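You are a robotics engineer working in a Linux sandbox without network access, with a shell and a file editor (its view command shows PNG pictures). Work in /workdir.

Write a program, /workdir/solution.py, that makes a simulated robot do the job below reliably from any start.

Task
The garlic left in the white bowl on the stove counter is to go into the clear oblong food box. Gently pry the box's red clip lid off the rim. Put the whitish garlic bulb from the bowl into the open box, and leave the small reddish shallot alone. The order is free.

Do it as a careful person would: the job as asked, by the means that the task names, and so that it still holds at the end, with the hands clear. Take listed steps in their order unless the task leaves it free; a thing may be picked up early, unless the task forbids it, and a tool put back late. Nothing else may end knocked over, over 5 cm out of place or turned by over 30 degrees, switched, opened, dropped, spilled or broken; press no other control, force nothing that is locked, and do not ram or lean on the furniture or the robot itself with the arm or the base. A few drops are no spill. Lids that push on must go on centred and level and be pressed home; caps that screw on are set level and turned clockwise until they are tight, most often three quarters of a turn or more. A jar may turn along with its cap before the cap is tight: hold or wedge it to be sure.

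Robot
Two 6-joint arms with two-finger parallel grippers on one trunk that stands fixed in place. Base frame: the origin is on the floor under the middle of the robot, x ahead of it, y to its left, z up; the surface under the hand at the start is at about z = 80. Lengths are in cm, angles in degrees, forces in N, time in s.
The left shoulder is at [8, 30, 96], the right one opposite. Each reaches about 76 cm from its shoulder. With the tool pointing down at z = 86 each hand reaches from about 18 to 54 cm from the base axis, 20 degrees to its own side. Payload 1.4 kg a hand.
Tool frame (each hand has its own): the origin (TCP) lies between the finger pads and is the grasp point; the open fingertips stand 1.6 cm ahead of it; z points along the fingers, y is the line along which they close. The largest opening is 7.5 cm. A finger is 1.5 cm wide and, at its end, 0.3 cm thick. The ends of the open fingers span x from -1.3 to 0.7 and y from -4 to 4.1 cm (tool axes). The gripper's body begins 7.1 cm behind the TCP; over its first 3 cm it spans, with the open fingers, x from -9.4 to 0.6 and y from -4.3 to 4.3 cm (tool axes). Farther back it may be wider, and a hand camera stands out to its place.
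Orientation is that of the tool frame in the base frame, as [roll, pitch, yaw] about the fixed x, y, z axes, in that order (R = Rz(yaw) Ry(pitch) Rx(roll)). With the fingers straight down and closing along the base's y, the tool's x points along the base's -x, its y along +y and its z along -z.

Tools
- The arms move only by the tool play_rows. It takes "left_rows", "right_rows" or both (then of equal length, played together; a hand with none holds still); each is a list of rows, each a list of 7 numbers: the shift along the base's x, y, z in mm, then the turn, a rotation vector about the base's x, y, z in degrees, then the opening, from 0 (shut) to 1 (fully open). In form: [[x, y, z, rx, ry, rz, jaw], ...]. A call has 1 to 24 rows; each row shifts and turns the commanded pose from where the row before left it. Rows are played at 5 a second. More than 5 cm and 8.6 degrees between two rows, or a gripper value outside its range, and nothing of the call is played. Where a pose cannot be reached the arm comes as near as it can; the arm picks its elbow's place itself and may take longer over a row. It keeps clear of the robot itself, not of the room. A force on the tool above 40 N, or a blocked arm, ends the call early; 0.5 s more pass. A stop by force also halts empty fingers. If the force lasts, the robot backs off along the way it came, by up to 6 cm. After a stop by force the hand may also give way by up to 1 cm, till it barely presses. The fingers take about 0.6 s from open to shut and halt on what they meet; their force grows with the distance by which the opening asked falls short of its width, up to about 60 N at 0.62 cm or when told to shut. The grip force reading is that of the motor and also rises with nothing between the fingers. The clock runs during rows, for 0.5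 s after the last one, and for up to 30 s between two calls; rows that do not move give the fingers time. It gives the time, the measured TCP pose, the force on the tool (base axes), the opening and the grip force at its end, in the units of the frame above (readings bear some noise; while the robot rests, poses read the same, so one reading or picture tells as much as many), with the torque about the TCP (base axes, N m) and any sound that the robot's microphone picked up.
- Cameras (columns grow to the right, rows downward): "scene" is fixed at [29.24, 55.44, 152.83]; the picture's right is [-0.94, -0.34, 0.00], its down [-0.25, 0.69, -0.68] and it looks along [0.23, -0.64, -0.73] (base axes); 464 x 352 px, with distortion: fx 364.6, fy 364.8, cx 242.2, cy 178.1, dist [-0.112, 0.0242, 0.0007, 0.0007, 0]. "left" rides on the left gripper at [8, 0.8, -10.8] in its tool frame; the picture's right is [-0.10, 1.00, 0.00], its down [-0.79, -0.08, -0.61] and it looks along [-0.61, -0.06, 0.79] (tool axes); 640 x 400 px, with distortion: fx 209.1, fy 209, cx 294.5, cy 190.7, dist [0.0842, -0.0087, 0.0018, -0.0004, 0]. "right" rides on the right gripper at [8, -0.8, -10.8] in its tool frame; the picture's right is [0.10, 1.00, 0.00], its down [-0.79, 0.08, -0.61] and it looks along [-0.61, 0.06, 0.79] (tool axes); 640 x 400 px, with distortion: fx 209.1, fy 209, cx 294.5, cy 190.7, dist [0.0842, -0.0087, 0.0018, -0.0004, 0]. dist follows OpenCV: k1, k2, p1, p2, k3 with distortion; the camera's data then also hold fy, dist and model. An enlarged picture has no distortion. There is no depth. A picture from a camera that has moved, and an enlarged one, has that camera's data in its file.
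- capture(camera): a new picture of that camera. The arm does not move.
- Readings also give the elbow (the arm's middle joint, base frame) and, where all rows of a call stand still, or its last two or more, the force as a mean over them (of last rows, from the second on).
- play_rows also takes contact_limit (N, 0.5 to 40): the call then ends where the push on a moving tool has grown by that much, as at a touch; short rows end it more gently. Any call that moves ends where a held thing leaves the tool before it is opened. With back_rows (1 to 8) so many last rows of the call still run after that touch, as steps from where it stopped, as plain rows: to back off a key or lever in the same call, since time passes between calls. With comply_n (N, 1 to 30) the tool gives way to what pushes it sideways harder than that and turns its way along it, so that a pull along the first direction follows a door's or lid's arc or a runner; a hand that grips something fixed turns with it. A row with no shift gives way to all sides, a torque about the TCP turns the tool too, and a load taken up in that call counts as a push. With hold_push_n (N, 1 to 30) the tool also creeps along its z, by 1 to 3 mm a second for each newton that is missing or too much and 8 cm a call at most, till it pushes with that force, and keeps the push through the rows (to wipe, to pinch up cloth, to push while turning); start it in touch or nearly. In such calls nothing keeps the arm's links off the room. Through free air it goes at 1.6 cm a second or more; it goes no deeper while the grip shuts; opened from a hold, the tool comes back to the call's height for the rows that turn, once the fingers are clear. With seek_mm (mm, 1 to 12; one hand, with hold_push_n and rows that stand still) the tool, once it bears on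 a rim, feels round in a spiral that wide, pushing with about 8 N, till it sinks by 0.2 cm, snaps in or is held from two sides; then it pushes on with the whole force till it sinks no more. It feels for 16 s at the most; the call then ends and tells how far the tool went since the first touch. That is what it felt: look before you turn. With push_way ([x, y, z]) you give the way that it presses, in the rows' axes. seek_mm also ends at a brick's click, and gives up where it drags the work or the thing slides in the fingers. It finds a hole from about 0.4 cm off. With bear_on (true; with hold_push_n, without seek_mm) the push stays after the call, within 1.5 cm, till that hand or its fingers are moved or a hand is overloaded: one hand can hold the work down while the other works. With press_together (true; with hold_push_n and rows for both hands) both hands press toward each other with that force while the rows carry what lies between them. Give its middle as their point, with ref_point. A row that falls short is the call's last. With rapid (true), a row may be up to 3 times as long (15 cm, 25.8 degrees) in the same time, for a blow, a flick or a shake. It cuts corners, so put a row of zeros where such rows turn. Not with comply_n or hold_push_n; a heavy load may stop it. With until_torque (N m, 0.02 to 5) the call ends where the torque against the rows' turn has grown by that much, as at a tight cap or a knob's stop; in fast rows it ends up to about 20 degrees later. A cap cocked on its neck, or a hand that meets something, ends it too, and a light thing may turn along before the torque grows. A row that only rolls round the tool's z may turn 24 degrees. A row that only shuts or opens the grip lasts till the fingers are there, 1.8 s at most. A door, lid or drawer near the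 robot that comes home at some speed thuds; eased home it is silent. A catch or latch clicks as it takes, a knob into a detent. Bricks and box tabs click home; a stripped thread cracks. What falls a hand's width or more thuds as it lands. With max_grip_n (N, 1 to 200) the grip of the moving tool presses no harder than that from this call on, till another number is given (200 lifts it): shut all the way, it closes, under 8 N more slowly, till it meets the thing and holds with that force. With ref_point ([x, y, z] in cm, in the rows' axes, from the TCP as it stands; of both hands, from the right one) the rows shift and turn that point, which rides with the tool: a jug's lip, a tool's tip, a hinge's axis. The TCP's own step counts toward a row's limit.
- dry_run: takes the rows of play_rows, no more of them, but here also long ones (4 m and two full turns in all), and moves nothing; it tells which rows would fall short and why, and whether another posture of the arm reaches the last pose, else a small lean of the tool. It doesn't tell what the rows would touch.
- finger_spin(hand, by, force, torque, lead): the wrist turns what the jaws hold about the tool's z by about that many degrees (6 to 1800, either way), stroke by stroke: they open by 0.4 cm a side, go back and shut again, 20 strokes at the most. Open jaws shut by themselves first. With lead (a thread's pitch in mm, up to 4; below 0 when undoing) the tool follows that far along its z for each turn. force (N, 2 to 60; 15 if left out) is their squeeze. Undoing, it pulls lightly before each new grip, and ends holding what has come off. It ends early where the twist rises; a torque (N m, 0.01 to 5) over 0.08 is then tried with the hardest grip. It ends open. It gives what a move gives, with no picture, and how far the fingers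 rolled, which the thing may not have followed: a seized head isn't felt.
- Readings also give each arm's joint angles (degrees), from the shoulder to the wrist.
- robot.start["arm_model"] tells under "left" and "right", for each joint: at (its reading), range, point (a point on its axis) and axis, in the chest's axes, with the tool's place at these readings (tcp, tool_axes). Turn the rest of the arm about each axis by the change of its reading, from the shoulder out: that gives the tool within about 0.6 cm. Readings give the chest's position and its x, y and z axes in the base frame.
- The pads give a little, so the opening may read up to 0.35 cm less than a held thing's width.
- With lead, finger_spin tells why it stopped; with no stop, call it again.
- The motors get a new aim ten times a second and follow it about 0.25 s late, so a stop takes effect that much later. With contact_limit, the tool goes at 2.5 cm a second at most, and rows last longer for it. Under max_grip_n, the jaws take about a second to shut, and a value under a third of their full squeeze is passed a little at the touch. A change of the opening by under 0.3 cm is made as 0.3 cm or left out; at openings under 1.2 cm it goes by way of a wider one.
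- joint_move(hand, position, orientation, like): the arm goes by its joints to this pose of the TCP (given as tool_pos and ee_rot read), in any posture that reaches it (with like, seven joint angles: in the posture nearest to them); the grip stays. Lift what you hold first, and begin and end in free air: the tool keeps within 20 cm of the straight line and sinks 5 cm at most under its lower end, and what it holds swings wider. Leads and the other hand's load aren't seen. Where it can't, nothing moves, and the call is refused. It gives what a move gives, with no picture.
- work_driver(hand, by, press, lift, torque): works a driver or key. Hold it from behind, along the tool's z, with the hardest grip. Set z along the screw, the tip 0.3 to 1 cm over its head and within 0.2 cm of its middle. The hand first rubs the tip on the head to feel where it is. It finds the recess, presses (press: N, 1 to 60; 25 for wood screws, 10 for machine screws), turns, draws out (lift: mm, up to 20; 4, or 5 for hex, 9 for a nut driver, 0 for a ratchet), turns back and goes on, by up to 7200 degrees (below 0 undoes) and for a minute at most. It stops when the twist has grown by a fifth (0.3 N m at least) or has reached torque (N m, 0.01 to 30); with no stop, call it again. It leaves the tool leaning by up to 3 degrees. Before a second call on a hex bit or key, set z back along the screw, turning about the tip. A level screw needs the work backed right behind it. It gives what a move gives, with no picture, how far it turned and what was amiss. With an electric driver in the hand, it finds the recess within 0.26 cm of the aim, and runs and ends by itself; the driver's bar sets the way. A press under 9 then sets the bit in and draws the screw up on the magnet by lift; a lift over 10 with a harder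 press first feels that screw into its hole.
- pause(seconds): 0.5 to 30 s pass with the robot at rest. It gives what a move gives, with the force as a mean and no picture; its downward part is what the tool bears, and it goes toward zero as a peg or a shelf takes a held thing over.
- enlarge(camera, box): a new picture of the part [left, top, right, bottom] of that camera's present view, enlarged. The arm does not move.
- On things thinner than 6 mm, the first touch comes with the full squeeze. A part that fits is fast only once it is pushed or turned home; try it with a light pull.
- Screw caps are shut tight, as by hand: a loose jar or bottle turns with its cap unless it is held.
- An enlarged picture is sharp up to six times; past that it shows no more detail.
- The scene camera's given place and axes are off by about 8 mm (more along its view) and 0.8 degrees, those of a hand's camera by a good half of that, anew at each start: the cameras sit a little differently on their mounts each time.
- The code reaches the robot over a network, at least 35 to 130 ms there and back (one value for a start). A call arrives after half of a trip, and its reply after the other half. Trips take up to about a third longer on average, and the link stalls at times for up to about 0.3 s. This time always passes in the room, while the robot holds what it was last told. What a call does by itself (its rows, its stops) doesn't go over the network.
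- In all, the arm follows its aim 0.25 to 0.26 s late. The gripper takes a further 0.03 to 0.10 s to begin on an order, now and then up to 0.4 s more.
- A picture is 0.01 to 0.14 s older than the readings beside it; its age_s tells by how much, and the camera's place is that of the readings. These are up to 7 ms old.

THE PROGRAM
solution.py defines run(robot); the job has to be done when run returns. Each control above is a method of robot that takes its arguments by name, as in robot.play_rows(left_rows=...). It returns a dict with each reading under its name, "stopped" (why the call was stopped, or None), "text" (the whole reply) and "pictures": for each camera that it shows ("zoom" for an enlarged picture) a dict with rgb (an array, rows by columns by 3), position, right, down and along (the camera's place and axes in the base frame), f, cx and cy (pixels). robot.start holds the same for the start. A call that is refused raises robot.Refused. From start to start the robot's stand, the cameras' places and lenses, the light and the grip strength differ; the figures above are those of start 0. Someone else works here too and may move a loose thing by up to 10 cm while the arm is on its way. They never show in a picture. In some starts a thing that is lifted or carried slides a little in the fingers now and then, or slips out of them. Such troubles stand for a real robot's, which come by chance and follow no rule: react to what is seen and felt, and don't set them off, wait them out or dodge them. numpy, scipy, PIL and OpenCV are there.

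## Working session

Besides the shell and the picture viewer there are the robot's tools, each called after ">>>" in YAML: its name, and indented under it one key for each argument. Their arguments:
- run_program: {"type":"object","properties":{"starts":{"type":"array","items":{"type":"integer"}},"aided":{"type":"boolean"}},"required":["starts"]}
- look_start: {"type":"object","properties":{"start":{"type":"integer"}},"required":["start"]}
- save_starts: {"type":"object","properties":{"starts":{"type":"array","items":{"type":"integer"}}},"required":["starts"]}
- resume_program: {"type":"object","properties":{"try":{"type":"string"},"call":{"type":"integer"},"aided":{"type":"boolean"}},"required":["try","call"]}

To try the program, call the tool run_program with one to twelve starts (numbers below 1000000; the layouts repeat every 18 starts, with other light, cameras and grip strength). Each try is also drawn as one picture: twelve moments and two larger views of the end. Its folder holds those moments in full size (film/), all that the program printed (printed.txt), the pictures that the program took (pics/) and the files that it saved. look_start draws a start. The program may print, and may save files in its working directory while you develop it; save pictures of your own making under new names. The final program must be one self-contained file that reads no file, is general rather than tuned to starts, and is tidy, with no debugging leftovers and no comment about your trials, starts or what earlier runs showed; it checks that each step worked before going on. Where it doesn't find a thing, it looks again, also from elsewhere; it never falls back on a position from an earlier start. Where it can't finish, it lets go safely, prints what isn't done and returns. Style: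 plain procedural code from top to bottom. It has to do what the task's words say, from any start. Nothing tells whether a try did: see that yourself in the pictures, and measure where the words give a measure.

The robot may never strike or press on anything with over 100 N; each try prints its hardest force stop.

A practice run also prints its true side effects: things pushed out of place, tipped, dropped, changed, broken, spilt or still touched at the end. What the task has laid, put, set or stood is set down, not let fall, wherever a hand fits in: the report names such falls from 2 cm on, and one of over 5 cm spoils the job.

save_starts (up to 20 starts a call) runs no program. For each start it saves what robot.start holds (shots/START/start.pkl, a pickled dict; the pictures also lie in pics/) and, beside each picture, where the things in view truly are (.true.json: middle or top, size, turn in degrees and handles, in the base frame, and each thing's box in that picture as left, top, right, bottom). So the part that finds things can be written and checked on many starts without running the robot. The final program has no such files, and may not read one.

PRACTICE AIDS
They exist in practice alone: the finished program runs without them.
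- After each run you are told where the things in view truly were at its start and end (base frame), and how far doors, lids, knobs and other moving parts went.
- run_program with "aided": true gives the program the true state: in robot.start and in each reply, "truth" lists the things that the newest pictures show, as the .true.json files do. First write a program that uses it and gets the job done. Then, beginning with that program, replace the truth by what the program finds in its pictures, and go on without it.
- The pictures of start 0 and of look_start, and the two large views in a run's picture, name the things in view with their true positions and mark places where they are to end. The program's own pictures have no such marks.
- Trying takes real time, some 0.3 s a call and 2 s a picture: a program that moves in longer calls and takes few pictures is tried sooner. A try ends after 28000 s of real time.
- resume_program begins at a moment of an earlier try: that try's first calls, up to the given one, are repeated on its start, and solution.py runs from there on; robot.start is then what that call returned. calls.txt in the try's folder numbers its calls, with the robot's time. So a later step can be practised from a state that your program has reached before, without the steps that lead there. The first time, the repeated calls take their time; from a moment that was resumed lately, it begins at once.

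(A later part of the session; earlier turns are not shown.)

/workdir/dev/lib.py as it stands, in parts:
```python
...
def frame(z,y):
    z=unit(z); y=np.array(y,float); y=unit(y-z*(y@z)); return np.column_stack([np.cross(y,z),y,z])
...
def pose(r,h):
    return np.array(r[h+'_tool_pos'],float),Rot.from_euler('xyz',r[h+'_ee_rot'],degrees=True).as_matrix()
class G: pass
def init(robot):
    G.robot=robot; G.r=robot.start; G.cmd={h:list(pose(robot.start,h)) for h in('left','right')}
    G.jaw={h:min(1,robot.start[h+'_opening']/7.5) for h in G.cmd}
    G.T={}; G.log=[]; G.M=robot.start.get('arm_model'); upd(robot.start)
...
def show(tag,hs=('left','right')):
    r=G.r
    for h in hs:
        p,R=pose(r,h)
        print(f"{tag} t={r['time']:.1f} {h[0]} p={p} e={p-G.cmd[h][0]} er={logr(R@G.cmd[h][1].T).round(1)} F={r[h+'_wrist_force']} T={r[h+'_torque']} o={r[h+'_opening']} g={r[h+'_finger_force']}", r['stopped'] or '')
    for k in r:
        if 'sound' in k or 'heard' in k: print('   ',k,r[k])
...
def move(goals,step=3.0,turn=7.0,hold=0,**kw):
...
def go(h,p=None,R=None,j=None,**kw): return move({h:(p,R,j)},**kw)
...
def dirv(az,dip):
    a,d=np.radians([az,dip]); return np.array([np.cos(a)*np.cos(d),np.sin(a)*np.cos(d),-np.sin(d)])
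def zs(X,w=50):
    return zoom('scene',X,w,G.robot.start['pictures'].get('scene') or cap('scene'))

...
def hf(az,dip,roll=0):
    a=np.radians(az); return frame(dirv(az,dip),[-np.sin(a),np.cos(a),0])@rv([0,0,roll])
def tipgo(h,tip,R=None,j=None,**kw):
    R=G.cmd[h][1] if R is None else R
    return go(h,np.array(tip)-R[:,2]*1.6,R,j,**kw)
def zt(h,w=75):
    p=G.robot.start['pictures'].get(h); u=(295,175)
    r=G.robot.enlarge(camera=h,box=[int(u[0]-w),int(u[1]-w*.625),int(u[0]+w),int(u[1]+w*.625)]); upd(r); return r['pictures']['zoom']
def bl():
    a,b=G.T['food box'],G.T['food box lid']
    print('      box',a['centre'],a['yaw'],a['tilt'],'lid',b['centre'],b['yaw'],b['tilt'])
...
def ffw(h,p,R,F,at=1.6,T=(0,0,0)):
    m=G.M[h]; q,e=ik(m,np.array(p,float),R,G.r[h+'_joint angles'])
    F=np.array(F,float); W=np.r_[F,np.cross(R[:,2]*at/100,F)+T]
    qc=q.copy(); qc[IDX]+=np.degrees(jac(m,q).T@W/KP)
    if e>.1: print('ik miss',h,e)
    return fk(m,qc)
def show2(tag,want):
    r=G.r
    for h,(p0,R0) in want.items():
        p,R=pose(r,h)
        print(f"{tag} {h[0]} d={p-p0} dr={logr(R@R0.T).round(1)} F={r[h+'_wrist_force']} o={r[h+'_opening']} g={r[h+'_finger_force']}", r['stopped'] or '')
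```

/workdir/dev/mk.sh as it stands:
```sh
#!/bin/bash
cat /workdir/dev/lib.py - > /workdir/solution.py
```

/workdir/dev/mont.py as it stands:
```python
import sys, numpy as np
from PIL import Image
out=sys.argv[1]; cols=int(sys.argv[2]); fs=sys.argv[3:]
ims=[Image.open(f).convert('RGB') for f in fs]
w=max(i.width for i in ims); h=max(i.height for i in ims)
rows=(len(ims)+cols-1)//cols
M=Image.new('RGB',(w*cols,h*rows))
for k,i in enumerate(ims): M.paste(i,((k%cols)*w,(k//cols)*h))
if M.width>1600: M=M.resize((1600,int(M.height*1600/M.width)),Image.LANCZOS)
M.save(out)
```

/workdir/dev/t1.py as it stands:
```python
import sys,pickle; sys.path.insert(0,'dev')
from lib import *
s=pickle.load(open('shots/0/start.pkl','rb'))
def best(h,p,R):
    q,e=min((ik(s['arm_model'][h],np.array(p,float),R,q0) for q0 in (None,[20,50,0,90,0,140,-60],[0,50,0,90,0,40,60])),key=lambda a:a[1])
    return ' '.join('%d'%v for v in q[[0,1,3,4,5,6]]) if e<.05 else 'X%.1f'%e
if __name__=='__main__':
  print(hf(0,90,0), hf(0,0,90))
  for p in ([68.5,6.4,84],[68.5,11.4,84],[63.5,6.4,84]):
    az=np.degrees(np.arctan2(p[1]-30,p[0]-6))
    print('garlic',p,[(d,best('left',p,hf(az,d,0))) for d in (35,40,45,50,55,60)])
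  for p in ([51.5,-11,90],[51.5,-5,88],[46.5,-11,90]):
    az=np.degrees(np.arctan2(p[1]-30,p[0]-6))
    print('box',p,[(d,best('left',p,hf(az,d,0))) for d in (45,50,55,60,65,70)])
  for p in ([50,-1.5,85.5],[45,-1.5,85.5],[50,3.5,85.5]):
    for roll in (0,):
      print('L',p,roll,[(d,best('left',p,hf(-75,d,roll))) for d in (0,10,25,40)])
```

View /workdir/pics/a.png

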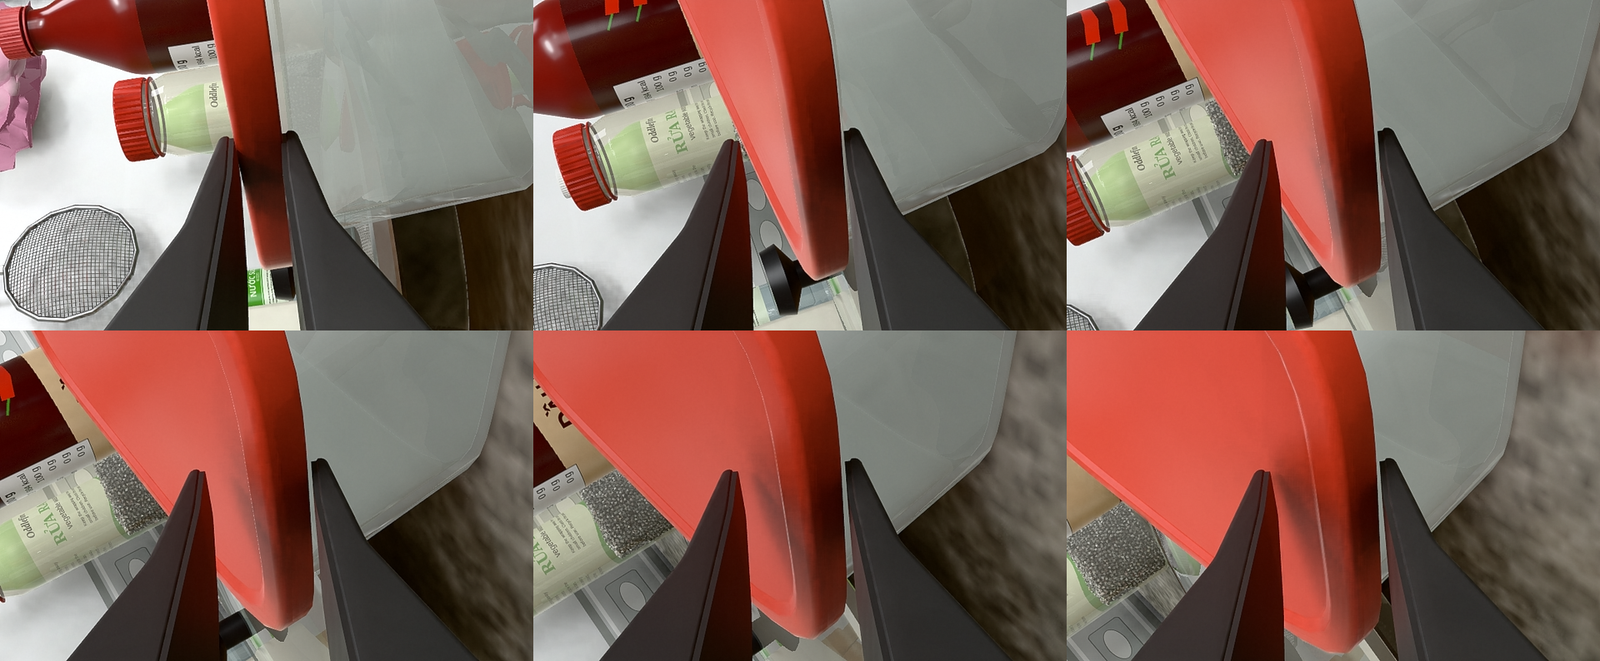

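```bash
cd /workdir; cat > dev/t2.py <<'E'
from t1 import *
for p in ([48.5,-2,85.3],[43.5,-2,85.3],[48.5,3,85.3]):
    print(p,[(az,best('left',p,hf(az,3,68))) for az in (-45,-55,-65)])
for p in ([48.5,-20,85.3],[43.5,-20,85.3],[48.5,-15,85.3]):
    print(p,[(az,best('right',p,hf(az,3,-68))) for az in (45,55,65)])
E
python3 dev/t2.py
dev/mk.sh <<'E'
def run(robot):
    init(robot)
    c=np.array(G.T['food box lid']['centre'])
    move({'right':([40,-30,95],None,None),'left':([40,25,96],None,None)})
    move({'right':([43,-26,94],hf(45,15,90),None),'left':([46,8,95],hf(-50,10,65),0)})
    R=hf(72,5,90); z=R[:,2]; RL=hf(-50,3,65); zl=RL[:,2]
    E=c+[-1.0,-8.45,-.2]; W=c+[-1.5,7.7,-1.4]
    move({'right':(E-z*5,R,0.45),'left':(W-zl*1.6+[0,3,0],RL,0)})
    go('right',E-z*.4,step=1); go('right',j=0,hold=3)
    tipgo('left',W+[0,0,0],step=1); show('near'); zt('left'); bl(); print(G.r['left_joint angles'])
    w={h:list(pose(G.r,h)) for h in G.cmd}
    for N in (10,20):
        move({'left':(*ffw('left',*w['left'],[0,-N,0]),0),'right':(*ffw('right',*w['right'],[0,N,0]),0)},step=.5,turn=2); show2('push',w); bl()
    zt('left')
    for j in (.06,.12,.18,.25,.35):
        go('left',j=j,hold=2); show2('open',{'left':w['left']}); zt('left'); bl()
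E
```

```text
[48.5, -2, 85.3] [(-45, '39 51 128 -86 84 -68'), (-55, '35 50 128 -85 70 -69'), (-65, '30 51 126 -84 55 -70')]
[43.5, -2, 85.3] [(-45, 'X0.8'), (-55, 'X0.9'), (-65, 'X0.6')]
[48.5, 3, 85.3] [(-45, 'X0.6'), (-55, 'X0.4'), (-65, '23 49 132 -87 48 -70')]
[48.5, -20, 85.3] [(45, 'X1.5'), (55, 'X0.8'), (65, '-5 47 139 -87 19 -76')]
[43.5, -20, 85.3] [(45, 'X2.6'), (55, 'X1.6'), (65, 'X0.5')]
[48.5, -15, 85.3] [(45, 'X1.6'), (55, 'X1.0'), (65, 'X0.2')]
```

>>> run_program:
  starts: [2]
  aided: true

```text
start 2: the program ran to its end; ended at 25 s after 20 calls; force stops 0; side effects: tub0 is still touched; tub0/cap is still touched; picture: runs/013_start2/film.png
truly, at the start (base frame, cm): food box middle [51.5, -11.0, 83.4], turned -90.0 degrees; garlic bulb middle [68.5, 6.4, 83.5], turned -90.0 degrees; shallot middle [47.5, 25.0, 81.7], turned -90.0 degrees; food box lid middle [51.5, -11.0, 86.6], turned -90.0 degrees; tomato sauce bottle middle [63.0, 31.2, 91.8], turned -90.0 degrees; sugar jar middle [68.0, 20.5, 90.7], turned -90.0 degrees; annatto oil bottle middle [71.0, -33.5, 91.8], turned -90.0 degrees; sugar jar lid middle [68.0, 20.5, 100.5], turned -90.0 degrees; stock powder jar middle [74.0, 35.8, 91.2], turned -90.0 degrees; pan lid middle [71.5, -13.6, 85.6], turned -90.0 degrees; brown plate middle [71.5, -13.6, 81.7], turned -90.0 degrees; stock powder jar lid middle [74.0, 35.8, 101.5], turned -90.0 degrees; serving bowl middle [68.5, 6.4, 83.6], turned -90.0 degrees; hob right zone button middle [65.0, 64.0, 86.0], slid to -0.0 (shut 0.0, open 0.2)
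truly, at the end (base frame, cm): food box middle [51.7, -11.4, 83.9], turned -90.0 degrees; garlic bulb middle [68.5, 6.4, 83.5], turned -90.0 degrees; food box lid middle [51.6, -11.1, 87.1], turned -90.0 degrees; serving bowl middle [68.5, 6.4, 83.6], turned -90.0 degrees; pan lid middle [71.5, -13.6, 85.6], turned -90.0 degrees; brown plate middle [71.5, -13.6, 81.7], turned -90.0 degrees; annatto oil bottle middle [71.0, -33.5, 91.8], turned -90.0 degrees; shallot middle [47.5, 25.0, 81.7], turned -90.0 degrees; sugar jar middle [68.0, 20.5, 90.7], turned -90.0 degrees; sugar jar lid middle [68.0, 20.5, 100.5], turned -90.0 degrees; tomato sauce bottle middle [63.0, 31.2, 91.8], turned -90.0 degrees; salt jar middle [86.0, -39.3, 89.9], turned -90.0 degrees; ladle middle [91.6, -17.6, 94.1], turned -1.0 degrees; utensil holder middle [93.5, -14.2, 90.5], turned -90.0 degrees
truly, parts that move: hob right zone button slides from 0 (shut) to 2 (open) mm: -0 at the start, -0 to -0 on the way, -0 at the end
near t=11.7 l p=[49.34 -1.17 85.65] e=[0.37 0.91 0.37] er=[ 0.2 -0.1  1.4] F=[-3.5, 4.5, 2.9] T=[-0.01, 0.0, -0.07] o=0.0 g=39.8 
near t=11.7 r p=[ 50.63 -20.16  87.06] e=[ 0.25 -0.33  0.63] er=[ 0.1 -0.8  0. ] F=[-2.5, -0.7, 2.7] T=[0.2, -0.09, -0.06] o=0.86 g=52.2 
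      box [51.6, -11.2, 83.7] -90.0 2 lid [51.6, -11.1, 86.9] -90.0 2
[36.1, 49.8, 0.0, 128.2, -84.9, 77.5, -65.9]
push l d=[-0.16 -0.31  0.11] dr=[-0.3 -0.1 -0.7] F=[-1.2, 8.5, -1.7] o=0.0 g=40.6 
push r d=[0.   0.16 0.12] dr=[ 0.2 -0.5  0.4] F=[0.2, -8.1, -0.9] o=0.86 g=52.1 
      box [51.6, -11.3, 83.7] -90.0 3 lid [51.6, -11.1, 87.0] -90.0 3
push l d=[-0.47 -0.69  0.16] dr=[-0.3 -0.2 -1.4] F=[1.5, 16.8, -2.8] o=0.0 g=40.7 
push r d=[0.05 0.39 0.53] dr=[ 0.1 -1.2  1.1] F=[2.7, -13.8, -1.0] o=0.86 g=52.0 
      box [51.6, -11.4, 83.9] -90.0 4 lid [51.6, -11.1, 87.2] -90.0 4
open l d=[-0.53 -0.74 -0.19] dr=[-0.4  0.9 -1.8] F=[-1.0, 17.4, -2.1] o=0.44 g=1.9 
      box [51.6, -11.4, 83.9] -90.0 4 lid [51.6, -11.1, 87.1] -90.0 4
open l d=[-0.62 -0.78 -0.4 ] dr=[-0.3  1.4 -1.9] F=[-0.3, 18.5, -1.3] o=0.91 g=2.1 
      box [51.6, -11.4, 83.9] -90.0 4 lid [51.6, -11.1, 87.1] -90.0 4
open l d=[-0.71 -0.82 -0.57] dr=[ 0.   1.8 -2.2] F=[-0.3, 18.0, -1.2] o=1.35 g=1.7 
      box [51.6, -11.4, 83.9] -90.0 4 lid [51.6, -11.1, 87.1] -90.0 4
open l d=[-0.79 -0.87 -0.8 ] dr=[ 0.1  2.3 -2.4] F=[-0.1, 18.3, -1.3] o=1.87 g=0.9 
      box [51.6, -11.4, 83.9] -90.0 4 lid [51.6, -11.1, 87.1] -90.0 4
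open l d=[-0.91 -0.93 -1.13] dr=[ 0.4  3.1 -2.7] F=[0.0, 16.9, -1.2] o=2.68 g=0.9 
      box [51.7, -11.4, 83.9] -90.0 4 lid [51.6, -11.1, 87.1] -90.0 4
```

```bash
cd /workdir; python3 dev/mont.py pics/a.png 3 $(ls runs/013_start2/pics/*zoom.png | sed -n '2p;4p;7p')
```

```text
(no output)
```

View /workdir/pics/a.png

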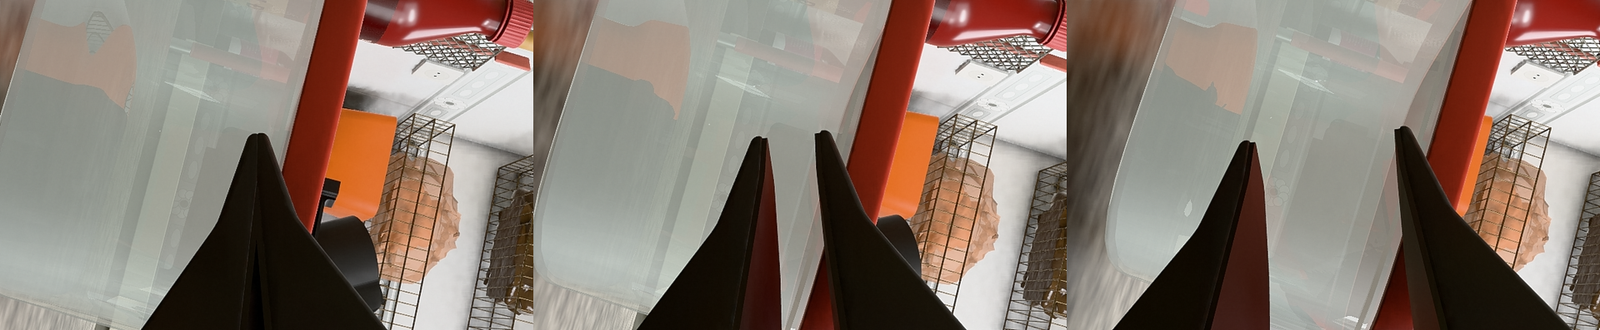

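```bash
cd /workdir; cat > dev/t2.py <<'E'
from t1 import *
for p in ([51.5,-20.3,85],[46.5,-20.3,85],[51.5,-15.3,85]):
    print(p,[(az,best('right',p,frame(dirv(az,28),np.cross([0,1,0],dirv(az,28))*1))) for az in (70,80,90)])
for p in ([51.5,-2,85.3],[46.5,-2,85.3],[51.5,3,85.3],[51.5,-2,90],[46.5,-2,90],[51.5,3,90]):
    print(p,[(az,best('left',p,hf(az,3,-90))) for az in (-70,-80,-90)])
E
python3 dev/t2.py
dev/mk.sh <<'E'
def run(robot):
    init(robot)
    c=np.array(G.T['food box lid']['centre'])
    move({'right':([40,-30,95],None,None),'left':([40,25,96],None,None)})
    z=dirv(85,28); R=frame(z,np.cross([0,1,0],z)); RL=hf(-82,3,-90); zl=RL[:,2]
    move({'right':([46,-26,92],R,.6),'left':([46,8,95],hf(-60,10,-90),0)})
    E=c+[0,-7.6,-2]; W=c+[0,7.7,-1.4]
    move({'right':(E-z*1.6-[0,2,0],R,0.55),'left':(W-zl*1.6+[0,3,0],RL,0)})
    move({'right':(E-z*1.6,R,0.55),'left':(W-zl*1.6,RL,0)},step=1)
    show('near'); zt('left'); bl(); print(G.r['left_joint angles'],G.r['right_joint angles'])
    w={h:list(pose(G.r,h)) for h in G.cmd}
    for N,up in ((10,0),(10,2.5),(10,5),(20,5)):
        w2={'left':(w['left'][0]+[0,-up*.45,up*.9],w['left'][1]),'right':w['right']}
        move({'left':(*ffw('left',*w2['left'],[0,-N,0]),0),'right':(*ffw('right',*w['right'],[0,N,-2]),.55)},step=.5,turn=2); show2('push',w2); bl()
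    zt('left'); zs(c,70)
    for j in (.06,.12,.18,.25,.35):
        go('left',j=j,hold=2); show2('open',{'left':w2['left']}); zt('left'); bl()
E
```

```text
[51.5, -20.3, 85] [(70, '-2 31 112 6 32 -93'), (80, '-3 38 95 33 28 -97'), (90, '-3 51 71 63 28 -97')]
[46.5, -20.3, 85] [(70, '-2 22 126 1 32 -94'), (80, '-4 30 110 28 28 -97'), (90, '-4 41 90 55 28 -98')]
[51.5, -15.3, 85] [(70, '4 30 115 -4 36 -82'), (80, '3 36 100 19 30 -83'), (90, '2 47 78 48 28 -84')]
[51.5, -2, 85.3] [(-70, '18 62 98 -66 38 86'), (-80, '17 66 88 -58 27 84'), (-90, '17 70 77 -47 17 80')]
[46.5, -2, 85.3] [(-70, '20 58 112 -76 41 86'), (-80, '19 60 104 -68 29 84'), (-90, '18 63 95 -59 19 81')]
[51.5, 3, 85.3] [(-70, '12 61 102 -68 32 85'), (-80, '11 64 93 -59 22 82'), (-90, '11 67 82 -45 12 75')]
[51.5, -2, 90] [(-70, '18 54 101 -60 38 86'), (-80, '17 58 91 -53 27 84'), (-90, '17 62 80 -43 17 80')]
[46.5, -2, 90] [(-70, '20 48 115 -69 41 86'), (-80, '19 51 107 -62 29 84'), (-90, '18 55 97 -53 19 81')]
[51.5, 3, 90] [(-70, '12 52 105 -62 32 85'), (-80, '11 56 96 -54 22 82'), (-90, '11 59 85 -40 12 75')]
```

>>> run_program:
  starts: [2]
  aided: true

```text
start 2: the program ran to its end; ended at 23 s after 21 calls; force stops 0; side effects: tub0 tipped; tub0 was pushed out of place; tub0 is still touched; tub0/cap is still touched; picture: runs/014_start2/film.png
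truly, at the start (base frame, cm): food box middle [51.5, -11.0, 83.4], turned -90.0 degrees; garlic bulb middle [68.5, 6.4, 83.5], turned -90.0 degrees; shallot middle [47.5, 25.0, 81.7], turned -90.0 degrees; food box lid middle [51.5, -11.0, 86.6], turned -90.0 degrees; tomato sauce bottle middle [63.0, 31.2, 91.8], turned -90.0 degrees; sugar jar middle [68.0, 20.5, 90.7], turned -90.0 degrees; annatto oil bottle middle [71.0, -33.5, 91.8], turned -90.0 degrees; sugar jar lid middle [68.0, 20.5, 100.5], turned -90.0 degrees; stock powder jar middle [74.0, 35.8, 91.2], turned -90.0 degrees; pan lid middle [71.5, -13.6, 85.6], turned -90.0 degrees; brown plate middle [71.5, -13.6, 81.7], turned -90.0 degrees; stock powder jar lid middle [74.0, 35.8, 101.5], turned -90.0 degrees; serving bowl middle [68.5, 6.4, 83.6], turned -90.0 degrees; hob right zone button middle [65.0, 64.0, 86.0], slid to -0.0 (shut 0.0, open 0.2)
truly, at the end (base frame, cm): food box middle [50.8, -11.7, 89.0], turned -93.0 degrees; garlic bulb middle [68.6, 6.2, 83.5], turned -87.0 degrees; food box lid middle [50.9, -14.5, 90.8], turned -93.0 degrees; brown plate middle [71.5, -13.6, 81.7], turned -90.0 degrees; pan lid middle [71.5, -13.6, 85.6], turned -90.0 degrees; annatto oil bottle middle [71.0, -33.5, 91.8], turned -90.0 degrees; serving bowl middle [68.6, 6.2, 83.6], turned -87.0 degrees; sugar jar lid middle [68.0, 20.5, 100.5], turned -90.0 degrees; sugar jar middle [68.0, 20.5, 90.7], turned -90.0 degrees; shallot middle [47.5, 25.0, 81.7], turned -90.0 degrees; salt jar middle [86.0, -39.3, 89.9], turned -90.0 degrees; tomato sauce bottle middle [63.0, 31.2, 91.8], turned -90.0 degrees; ladle middle [91.6, -17.6, 94.1], turned -1.0 degrees; utensil holder middle [93.5, -14.2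, 90.5], turned -90.0 degrees; salt jar lid middle [86.0, -39.3, 99.0], turned -90.0 degrees
truly, parts that move: hob right zone button slides from 0 (shut) to 2 (open) mm: -0 at the start, -0 to -0 on the way, -0 at the end
near t=7.8 l p=[51.64 -0.7  85.86] e=[0.36 1.02 0.58] er=[-0.4 -0.9  0.3] F=[-5.1, 4.9, 3.8] T=[0.0, -0.09, -0.06] o=0.0 g=39.9 
near t=7.8 r p=[ 51.84 -20.8   84.88] e=[ 0.46 -0.79 -0.47] er=[-0.6 -0.  -0.6] F=[8.0, -4.6, -1.0] T=[0.09, -0.03, -0.01] o=4.11 g=0.2 
      box [51.8, -11.5, 83.4] -90.0 0 lid [51.8, -11.5, 86.6] -90.0 0
[16.0, 65.7, 0.0, 88.4, -58.0, 24.5, 83.6] [-4.2, 45.0, 0.0, 83.6, 48.7, 28.7, -97.6]
push l d=[-0.2  -0.28  0.12] dr=[-0.   0.  -0.8] F=[-2.3, 9.7, -0.5] o=0.0 g=40.4 
push r d=[0.41 0.25 0.11] dr=[ 0.2 -0.8  0. ] F=[-0.1, -8.0, 0.8] o=4.11 g=0.4 
      box [51.9, -11.6, 83.5] -88.0 1 lid [51.9, -11.6, 86.7] -87.0 1
push l d=[-0.15  0.48 -1.07] dr=[ 0.4  1.1 -0.8] F=[2.5, 9.8, -3.1] o=0.0 g=39.9 
push r d=[ 0.46 -0.03 -0.13] dr=[ 0.1 -0.8 -0.2] F=[-2.4, -8.2, 0.2] o=4.11 g=0.9 
      box [52.0, -11.8, 83.8] -87.0 4 lid [52.0, -12.0, 87.1] -87.0 4
push l d=[-0.04  0.69 -0.12] dr=[-0.2 -0.  -0.9] F=[-2.8, 13.3, 0.0] o=0.0 g=39.8 
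push r d=[ 0.46 -0.47 -0.48] dr=[-1.5 -0.7 -0.4] F=[-2.5, -9.6, 0.5] o=4.11 g=1.4 
      box [52.0, -11.9, 85.5] -88.0 17 lid [52.0, -12.9, 88.6] -88.0 17
push l d=[-1.07 -2.44  5.44] dr=[-4.5 -8.7 -3.6] F=[-0.5, 12.1, 9.7] o=0.0 g=40.6 
push r d=[-1.03  0.76 -2.4 ] dr=[-1.5  2.9  0.7] F=[-2.2, -13.2, -6.1] o=4.11 g=0.9 
      box [50.7, -11.8, 88.5] -89.0 50 lid [50.9, -14.3, 90.6] -88.0 50
open l d=[-1.16 -3.02  6.47] dr=[ -5.4 -10.   -3.3] F=[-0.5, 10.5, 9.7] o=0.29 g=0.1 
      box [50.5, -11.7, 89.1] -90.0 56 lid [50.7, -14.4, 90.9] -90.0 56
open l d=[-1.1  -3.1   6.72] dr=[ -5.5 -10.5  -3.4] F=[-2.2, 10.4, 8.5] o=0.88 g=0.1 
      box [50.5, -11.7, 89.1] -90.0 57 lid [50.8, -14.4, 90.9] -90.0 57
open l d=[-1.03 -3.23  6.98] dr=[ -5.8 -10.9  -2.9] F=[1.2, 9.4, 8.6] o=1.27 g=0.2 
      box [50.6, -11.8, 89.1] -91.0 57 lid [50.8, -14.5, 90.9] -91.0 57
open l d=[-1.05 -3.21  7.18] dr=[ -5.8 -10.7  -3. ] F=[0.7, 9.0, 9.3] o=1.77 g=0.0 
      box [50.6, -11.8, 89.1] -92.0 57 lid [50.8, -14.5, 90.8] -92.0 57
open l d=[-0.92 -3.22  7.49] dr=[ -5.7 -11.4  -2.6] F=[0.7, 9.8, 9.4] o=2.55 g=0.2 
      box [50.8, -11.7, 89.0] -93.0 58 lid [50.9, -14.5, 90.8] -93.0 58
```

```bash
cd /workdir; cat > dev/t2.py <<'E'
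from t1 import *
for p in ([49.5,-20.3,92],):
    print(p,[(az,d,best('right',p,hf(az,d,90))) for az in (60,68,75) for d in (0,-4)])
for p in ([50,-2,90],):
    print(p,[(az,d,best('left',p,hf(az,d,-90))) for az in (-65,-75,-85) for d in (-8,-12)])
E
python3 dev/t2.py
dev/mk.sh <<'E'
def run(robot):
    init(robot)
    c=np.array(G.T['food box lid']['centre'])
    move({'right':([40,-30,95],None,None),'left':([40,25,96],None,None)})
    move({'right':([43,-26,94],hf(45,15,90),None),'left':([46,8,95],hf(-60,10,-90),0)})
    R=hf(72,3,90); z=R[:,2]; RL=hf(-76,-10,-90); zl=RL[:,2]
    E=c+[-1.0,-8.45,-.2]
    go('right',E-z*5,R,0.45)
    go('right',E-z*0.3,step=1)
    go('right',j=0,hold=3); bl()
    go('right',E-z*0.3+[0,0,6],hf(72,-3,90),step=1); bl()
    L=G.T['food box lid']; c=np.array(L['centre']); s=(c[1]-G.T['food box']['centre'][1])/3.25
    W=c+[-1,7.7,-1.7-7.7*s]
    tipgo('left',W+[0,3,0],RL); tipgo('left',W+[0,0.6,0],step=1); zt('left'); print(G.r['left_joint angles'])
    w={h:pose(G.r,h) for h in G.cmd}
    for N in (5,10,15):
        move({'left':(*ffw('left',*w['left'],[0,-N,0]),0),'right':(*ffw('right',*w['right'],[0,N,1]),0)},step=.5,turn=2); show2('push',w); bl()
    zt('left')
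    for j in (.06,.12,.18,.25,.35):
        go('left',j=j,hold=2); show2('open',{'left':w['left']}); zt('left'); bl()
E
```

```text
[49.5, -20.3, 92] [(60, 0, '-10 45 121 -76 19 90'), (60, -4, 'X0.3'), (68, 0, '-10 48 114 -72 11 90'), (68, -4, 'X0.4'), (75, 0, '-9 50 108 -69 5 90'), (75, -4, 'X0.7')]
[50, -2, 90] [(-65, -8, '20 61 105 -87 45 97'), (-65, -12, 'X1.1'), (-75, -8, '18 64 96 -85 34 101'), (-75, -12, 'X0.8'), (-85, -8, '17 70 85 -85 24 108'), (-85, -12, 'X0.8')]
```

>>> run_program:
  starts: [2]
  aided: true

```text
start 2: the program ran to its end; ended at 25 s after 23 calls; force stops 0; side effects: tub0 was pushed out of place; tub0 is still touched; tub0/cap is still touched; picture: runs/015_start2/film.png
truly, at the start (base frame, cm): food box middle [51.5, -11.0, 83.4], turned -90.0 degrees; garlic bulb middle [68.5, 6.4, 83.5], turned -90.0 degrees; shallot middle [47.5, 25.0, 81.7], turned -90.0 degrees; food box lid middle [51.5, -11.0, 86.6], turned -90.0 degrees; tomato sauce bottle middle [63.0, 31.2, 91.8], turned -90.0 degrees; sugar jar middle [68.0, 20.5, 90.7], turned -90.0 degrees; annatto oil bottle middle [71.0, -33.5, 91.8], turned -90.0 degrees; sugar jar lid middle [68.0, 20.5, 100.5], turned -90.0 degrees; stock powder jar middle [74.0, 35.8, 91.2], turned -90.0 degrees; pan lid middle [71.5, -13.6, 85.6], turned -90.0 degrees; brown plate middle [71.5, -13.6, 81.7], turned -90.0 degrees; stock powder jar lid middle [74.0, 35.8, 101.5], turned -90.0 degrees; serving bowl middle [68.5, 6.4, 83.6], turned -90.0 degrees; hob right zone button middle [65.0, 64.0, 86.0], slid to -0.0 (shut 0.0, open 0.2)
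truly, at the end (base frame, cm): food box middle [51.5, -11.0, 88.9], turned -91.0 degrees; garlic bulb middle [68.5, 6.4, 83.5], turned -90.0 degrees; food box lid middle [51.5, -11.1, 92.2], turned -91.0 degrees; serving bowl middle [68.5, 6.4, 83.6], turned -90.0 degrees; pan lid middle [71.5, -13.6, 85.6], turned -90.0 degrees; annatto oil bottle middle [71.0, -33.5, 91.8], turned -90.0 degrees; brown plate middle [71.5, -13.6, 81.7], turned -90.0 degrees; shallot middle [47.5, 25.0, 81.7], turned -90.0 degrees; sugar jar middle [68.0, 20.5, 90.7], turned -90.0 degrees; sugar jar lid middle [68.0, 20.5, 100.5], turned -90.0 degrees; tomato sauce bottle middle [63.0, 31.2, 91.8], turned -90.0 degrees; salt jar middle [86.0, -39.3, 89.9], turned -90.0 degrees; salt jar lid middle [86.0, -39.3, 99.0], turned -90.0 degrees; ladle middle [91.6, -17.6, 94.1], turned -1.0 degrees; utensil holder middle [93.5, -14.2, 90.5], turned -90.0 degrees; stock powder jar middle [74.0, 35.8, 91.2], turned -90.0 degrees
truly, parts that move: hob right zone button slides from 0 (shut) to 2 (open) mm: -0 at the start, -0 to -0 on the way, -0 at the end
      box [51.5, -10.9, 83.6] -90.0 2 lid [51.5, -10.8, 86.9] -90.0 2
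      box [51.3, -10.6, 89.1] -90.0 2 lid [51.2, -10.7, 92.4] -90.0 2
   > left hand out of reach, approached as far as the arm can: row 4 (row 4: joint 4 at its end (1 is at the shoulder); short by 1.0 cm and 4.0 degrees)
[17.1, 61.1, 0.0, 101.6, -86.5, 34.2, 101.1]
push l d=[-0.02 -0.13  0.06] dr=[-0.  -0.2 -0.3] F=[2.2, 4.6, -1.3] o=0.0 g=38.0 
push r d=[ 0.    0.02 -0.02] dr=[0. 0. 0.] F=[-1.8, -4.5, 1.7] o=0.86 g=52.4 
      box [51.6, -11.0, 89.1] -91.0 2 lid [51.5, -11.1, 92.4] -91.0 2
push l d=[-0.22 -0.24  0.05] dr=[-0.  -0.6 -0.8] F=[0.9, 9.9, 0.9] o=0.0 g=37.3 
push r d=[-0.09  0.13  0.03] dr=[ 0.  -0.2  0.2] F=[1.7, -8.8, -0.5] o=0.86 g=51.7 
      box [51.5, -11.0, 89.1] -90.0 2 lid [51.4, -11.1, 92.4] -91.0 2
push l d=[-0.31 -0.37 -0.13] dr=[ 0.3 -0.5 -1.1] F=[-0.6, 14.6, 0.7] o=0.0 g=38.2 
push r d=[-0.07  0.25 -0.17] dr=[0.  0.6 0.5] F=[3.2, -17.5, -4.4] o=0.86 g=52.5 
      box [51.5, -11.0, 88.9] -90.0 2 lid [51.5, -11.1, 92.2] -90.0 2
open l d=[-0.3  -0.32 -0.2 ] dr=[ 0.2 -0.3 -1. ] F=[-2.5, 14.2, 1.3] o=0.39 g=0.1 
      box [51.5, -11.0, 88.9] -90.0 2 lid [51.5, -11.1, 92.1] -91.0 2
open l d=[-0.31 -0.31 -0.2 ] dr=[ 0.1 -0.1 -1.1] F=[-0.7, 14.5, 0.6] o=0.81 g=0.2 
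      box [51.5, -11.0, 88.8] -91.0 1 lid [51.5, -11.1, 92.0] -91.0 1
open l d=[-0.29 -0.3  -0.24] dr=[ 0.2  0.1 -1.1] F=[-0.5, 14.4, 0.9] o=1.12 g=0.1 
      box [51.5, -11.0, 88.8] -91.0 2 lid [51.5, -11.1, 92.1] -91.0 2
open l d=[-0.28 -0.29 -0.34] dr=[ 0.4  0.2 -1. ] F=[0.7, 14.5, 0.7] o=1.64 g=0.1 
      box [51.6, -11.0, 88.9] -91.0 2 lid [51.5, -11.1, 92.2] -91.0 2
open l d=[-0.33 -0.24 -0.71] dr=[ 0.4  0.7 -1.1] F=[-2.7, 14.7, 0.3] o=2.44 g=0.1 
      box [51.5, -11.0, 88.9] -91.0 2 lid [51.5, -11.1, 92.2] -91.0 2
```

```bash
cd /workdir; cat dev/lib.py; cat dev/mk.sh; cat dev/t1.py; ls runs; ls runs/015_start2 runs/015_start2/pics
```

```text
import numpy as np, cv2, pickle
from scipy.spatial.transform import Rotation as Rot
np.set_printoptions(precision=2,suppress=True,linewidth=160)
def unit(v):
    v=np.array(v,float); return v/np.linalg.norm(v)
def frame(z,y):
    z=unit(z); y=np.array(y,float); y=unit(y-z*(y@z)); return np.column_stack([np.cross(y,z),y,z])
def rv(v): return Rot.from_rotvec(np.array(v,float),degrees=True).as_matrix()
def logr(R): return Rot.from_matrix(R).as_rotvec(degrees=True)
def proj(p,X):
    d=np.array(X,float)-p['position']
    z=d@p['along']; x=d@p['right']/z; y=d@p['down']/z
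    k=p.get('dist',np.zeros(5)); r=x*x+y*y; s=1+k[0]*r+k[1]*r*r
    return np.stack([p['cx']+p['f']*(x*s+2*k[2]*x*y+k[3]*(r+2*x*x)),p['cy']+p.get('fy',p['f'])*(y*s+k[2]*(r+2*y*y)+2*k[3]*x*y)],-1)
def fk(m,q,pts=False):
    R=np.eye(3); t=np.zeros(3); P=[]
    for i in range(7):
        a=np.array(m['axis'][i]); c=np.array(m['point'][i])
        P.append(R@c+t+[0,0,96])
        Q=rv(a*(q[i]-m['at'][i]))
        t=R@(c-Q@c)+t; R=R@Q
    o=(R@np.array(m['tcp'])+t+[0,0,96],R@np.array(m['tool_axes']).T)
    return o+(np.array(P),) if pts else o
def ik(m,p,R,q0=None):
    from scipy.optimize import least_squares
    idx=[0,1,3,4,5,6]; rg=np.array(m['range'])[idx]
    q0=np.array(m['at'] if q0 is None else q0,float)
    def full(x):
        q=np.zeros(7); q[idx]=x; return q
    def f(x):
        a,B=fk(m,full(x)); return np.r_[a-p,logr(B@R.T)*0.3]
    s=least_squares(f,np.clip(q0[idx],rg[:,0]+.1,rg[:,1]-.1),bounds=(rg[:,0],rg[:,1]))
    return full(s.x),np.linalg.norm(s.fun)
def pose(r,h):
    return np.array(r[h+'_tool_pos'],float),Rot.from_euler('xyz',r[h+'_ee_rot'],degrees=True).as_matrix()
class G: pass
def init(robot):
    G.robot=robot; G.r=robot.start; G.cmd={h:list(pose(robot.start,h)) for h in('left','right')}
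    G.jaw={h:min(1,robot.start[h+'_opening']/7.5) for h in G.cmd}
    G.T={}; G.log=[]; G.M=robot.start.get('arm_model'); upd(robot.start)
def upd(r):
    for t in r.get('truth',[]) or []: G.T[t['name']]=t
def show(tag,hs=('left','right')):
    r=G.r
    for h in hs:
        p,R=pose(r,h)
        print(f"{tag} t={r['time']:.1f} {h[0]} p={p} e={p-G.cmd[h][0]} er={logr(R@G.cmd[h][1].T).round(1)} F={r[h+'_wrist_force']} T={r[h+'_torque']} o={r[h+'_opening']} g={r[h+'_finger_force']}", r['stopped'] or '')
    for k in r:
        if 'sound' in k or 'heard' in k: print('   ',k,r[k])
def tr(*names):
    for n in names or ('food box','food box lid'):
        t=G.T[n]; print('     ',n,t['centre'],t['yaw'],t['tilt'],t['foot_top_z'])
def move(goals,step=3.0,turn=7.0,hold=0,**kw):
    n=1; D={}
    for h,(p,R,j) in goals.items():
        p0,R0=G.cmd[h]; p=p0 if p is None else np.array(p,float); R=R0 if R is None else R
        D[h]=(p-p0,logr(R@R0.T),G.jaw[h] if j is None else j)
        n=max(n,int(np.ceil(np.linalg.norm(D[h][0])/step)),int(np.ceil(np.linalg.norm(D[h][1])/turn)))
    rows={h:[[*(d/n*10),*(w/n),j]]*n+[[0]*6+[j]]*hold for h,(d,w,j) in D.items()}
    for i in range(0,n+hold,24):
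        r=G.robot.play_rows(**{h+'_rows':[[float(x) for x in y] for y in rows[h][i:i+24]] for h in rows},**kw)
        G.r=r; upd(r); extra(r)
        if 'out of reach' in r['text']: r['stopped']='reach'
        if r['stopped']: break
    for h,(d,w,j) in D.items():
        G.jaw[h]=j
        if r['stopped']: G.cmd[h]=list(pose(r,h))
        else: G.cmd[h]=[G.cmd[h][0]+d,rv(w)@G.cmd[h][1]]
    G.log.append(({k:v for k,v in r.items() if k!='pictures'},{h:list(G.cmd[h]) for h in G.cmd}))
    pickle.dump((G.robot.start.get('arm_model'),G.log),open('log.pkl','wb'))
    return r
def go(h,p=None,R=None,j=None,**kw): return move({h:(p,R,j)},**kw)
def cap(c):
    r=G.robot.capture(camera=c); upd(r); return r['pictures'][c]
def zoom(c,X,w,p=None):
    p=p or cap(c); u=proj(p,X); H,W=p['rgb'].shape[:2]; hh=w*H/W
    u=np.clip(u,[w,hh],[W-w,H-hh])
    r=G.robot.enlarge(camera=c,box=[int(u[0]-w),int(u[1]-hh),int(u[0]+w),int(u[1]+hh)]); upd(r); return r['pictures']['zoom']
def dirv(az,dip):
    a,d=np.radians([az,dip]); return np.array([np.cos(a)*np.cos(d),np.sin(a)*np.cos(d),-np.sin(d)])
def zs(X,w=50):
    return zoom('scene',X,w,G.robot.start['pictures'].get('scene') or cap('scene'))

def extra(r):
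    for l in r['text'].split('\n'):
        k=l.split(':')[0].replace('left_','').replace('right_','')
        if k in('time','tool_pos','ee_rot','wrist_force','torque','opening','finger_force','joint angles','elbow','chest position','chest axes','mean force') or 'joints allow' in k: continue
        print('   >',l)
def hf(az,dip,roll=0):
    a=np.radians(az); return frame(dirv(az,dip),[-np.sin(a),np.cos(a),0])@rv([0,0,roll])
def tipgo(h,tip,R=None,j=None,**kw):
    R=G.cmd[h][1] if R is None else R
    return go(h,np.array(tip)-R[:,2]*1.6,R,j,**kw)
def zt(h,w=75):
    p=G.robot.start['pictures'].get(h); u=(295,175)
    r=G.robot.enlarge(camera=h,box=[int(u[0]-w),int(u[1]-w*.625),int(u[0]+w),int(u[1]+w*.625)]); upd(r); return r['pictures']['zoom']
def bl():
    a,b=G.T['food box'],G.T['food box lid']
    print('      box',a['centre'],a['yaw'],a['tilt'],'lid',b['centre'],b['yaw'],b['tilt'])
IDX=[0,1,3,4,5,6]
def jac(m,q):
    R=np.eye(3); t=np.zeros(3); A=[]; P=[]
    for i in range(7):
        a=np.array(m['axis'][i]); c=np.array(m['point'][i])
        A.append(R@a); P.append(R@c+t)
        Q=rv(a*(q[i]-m['at'][i])); t=R@(c-Q@c)+t; R=R@Q
    p=R@np.array(m['tcp'])+t
    return np.array([np.r_[np.cross(A[i],(p-P[i])/100),A[i]] for i in IDX]).T
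KP=np.array([80,80,80,40,10,10.])
def ffw(h,p,R,F,at=1.6,T=(0,0,0)):
    m=G.M[h]; q,e=ik(m,np.array(p,float),R,G.r[h+'_joint angles'])
    F=np.array(F,float); W=np.r_[F,np.cross(R[:,2]*at/100,F)+T]
    qc=q.copy(); qc[IDX]+=np.degrees(jac(m,q).T@W/KP)
    if e>.1: print('ik miss',h,e)
    return fk(m,qc)
def show2(tag,want):
    r=G.r
    for h,(p0,R0) in want.items():
        p,R=pose(r,h)
        print(f"{tag} {h[0]} d={p-p0} dr={logr(R@R0.T).round(1)} F={r[h+'_wrist_force']} o={r[h+'_opening']} g={r[h+'_finger_force']}", r['stopped'] or '')
#!/bin/bash
cat /workdir/dev/lib.py - > /workdir/solution.py
import sys,pickle; sys.path.insert(0,'dev')
from lib import *
s=pickle.load(open('shots/0/start.pkl','rb'))
def best(h,p,R):
    q,e=min((ik(s['arm_model'][h],np.array(p,float),R,q0) for q0 in (None,[20,50,0,90,0,140,-60],[0,50,0,90,0,40,60])),key=lambda a:a[1])
    return ' '.join('%d'%v for v in q[[0,1,3,4,5,6]]) if e<.05 else 'X%.1f'%e
if __name__=='__main__':
  print(hf(0,90,0), hf(0,0,90))
  for p in ([68.5,6.4,84],[68.5,11.4,84],[63.5,6.4,84]):
    az=np.degrees(np.arctan2(p[1]-30,p[0]-6))
    print('garlic',p,[(d,best('left',p,hf(az,d,0))) for d in (35,40,45,50,55,60)])
  for p in ([51.5,-11,90],[51.5,-5,88],[46.5,-11,90]):
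    az=np.degrees(np.arctan2(p[1]-30,p[0]-6))
    print('box',p,[(d,best('left',p,hf(az,d,0))) for d in (45,50,55,60,65,70)])
  for p in ([50,-1.5,85.5],[45,-1.5,85.5],[50,3.5,85.5]):
    for roll in (0,):
      print('L',p,roll,[(d,best('left',p,hf(-75,d,roll))) for d in (0,10,25,40)])
002_start17
002_start6
003_start2
004_start2
005_start2
006_start2
007_start2
008_start17
009_start2
010_start2
011_start2
012_start2
013_start2
014_start2
015_start2
runs/015_start2:
calls.txt
film
film.png
log.pkl
pics
printed.txt
solution.py

runs/015_start2/pics:
000_left.json
000_left.png
000_right.json
000_right.png
000_scene.json
000_scene.png
011_zoom.json
011_zoom.png
016_zoom.json
016_zoom.png
018_zoom.json
018_zoom.png
020_zoom.json
020_zoom.png
023_zoom.json
023_zoom.png
025_zoom.json
025_zoom.png
027_zoom.json
027_zoom.png
```

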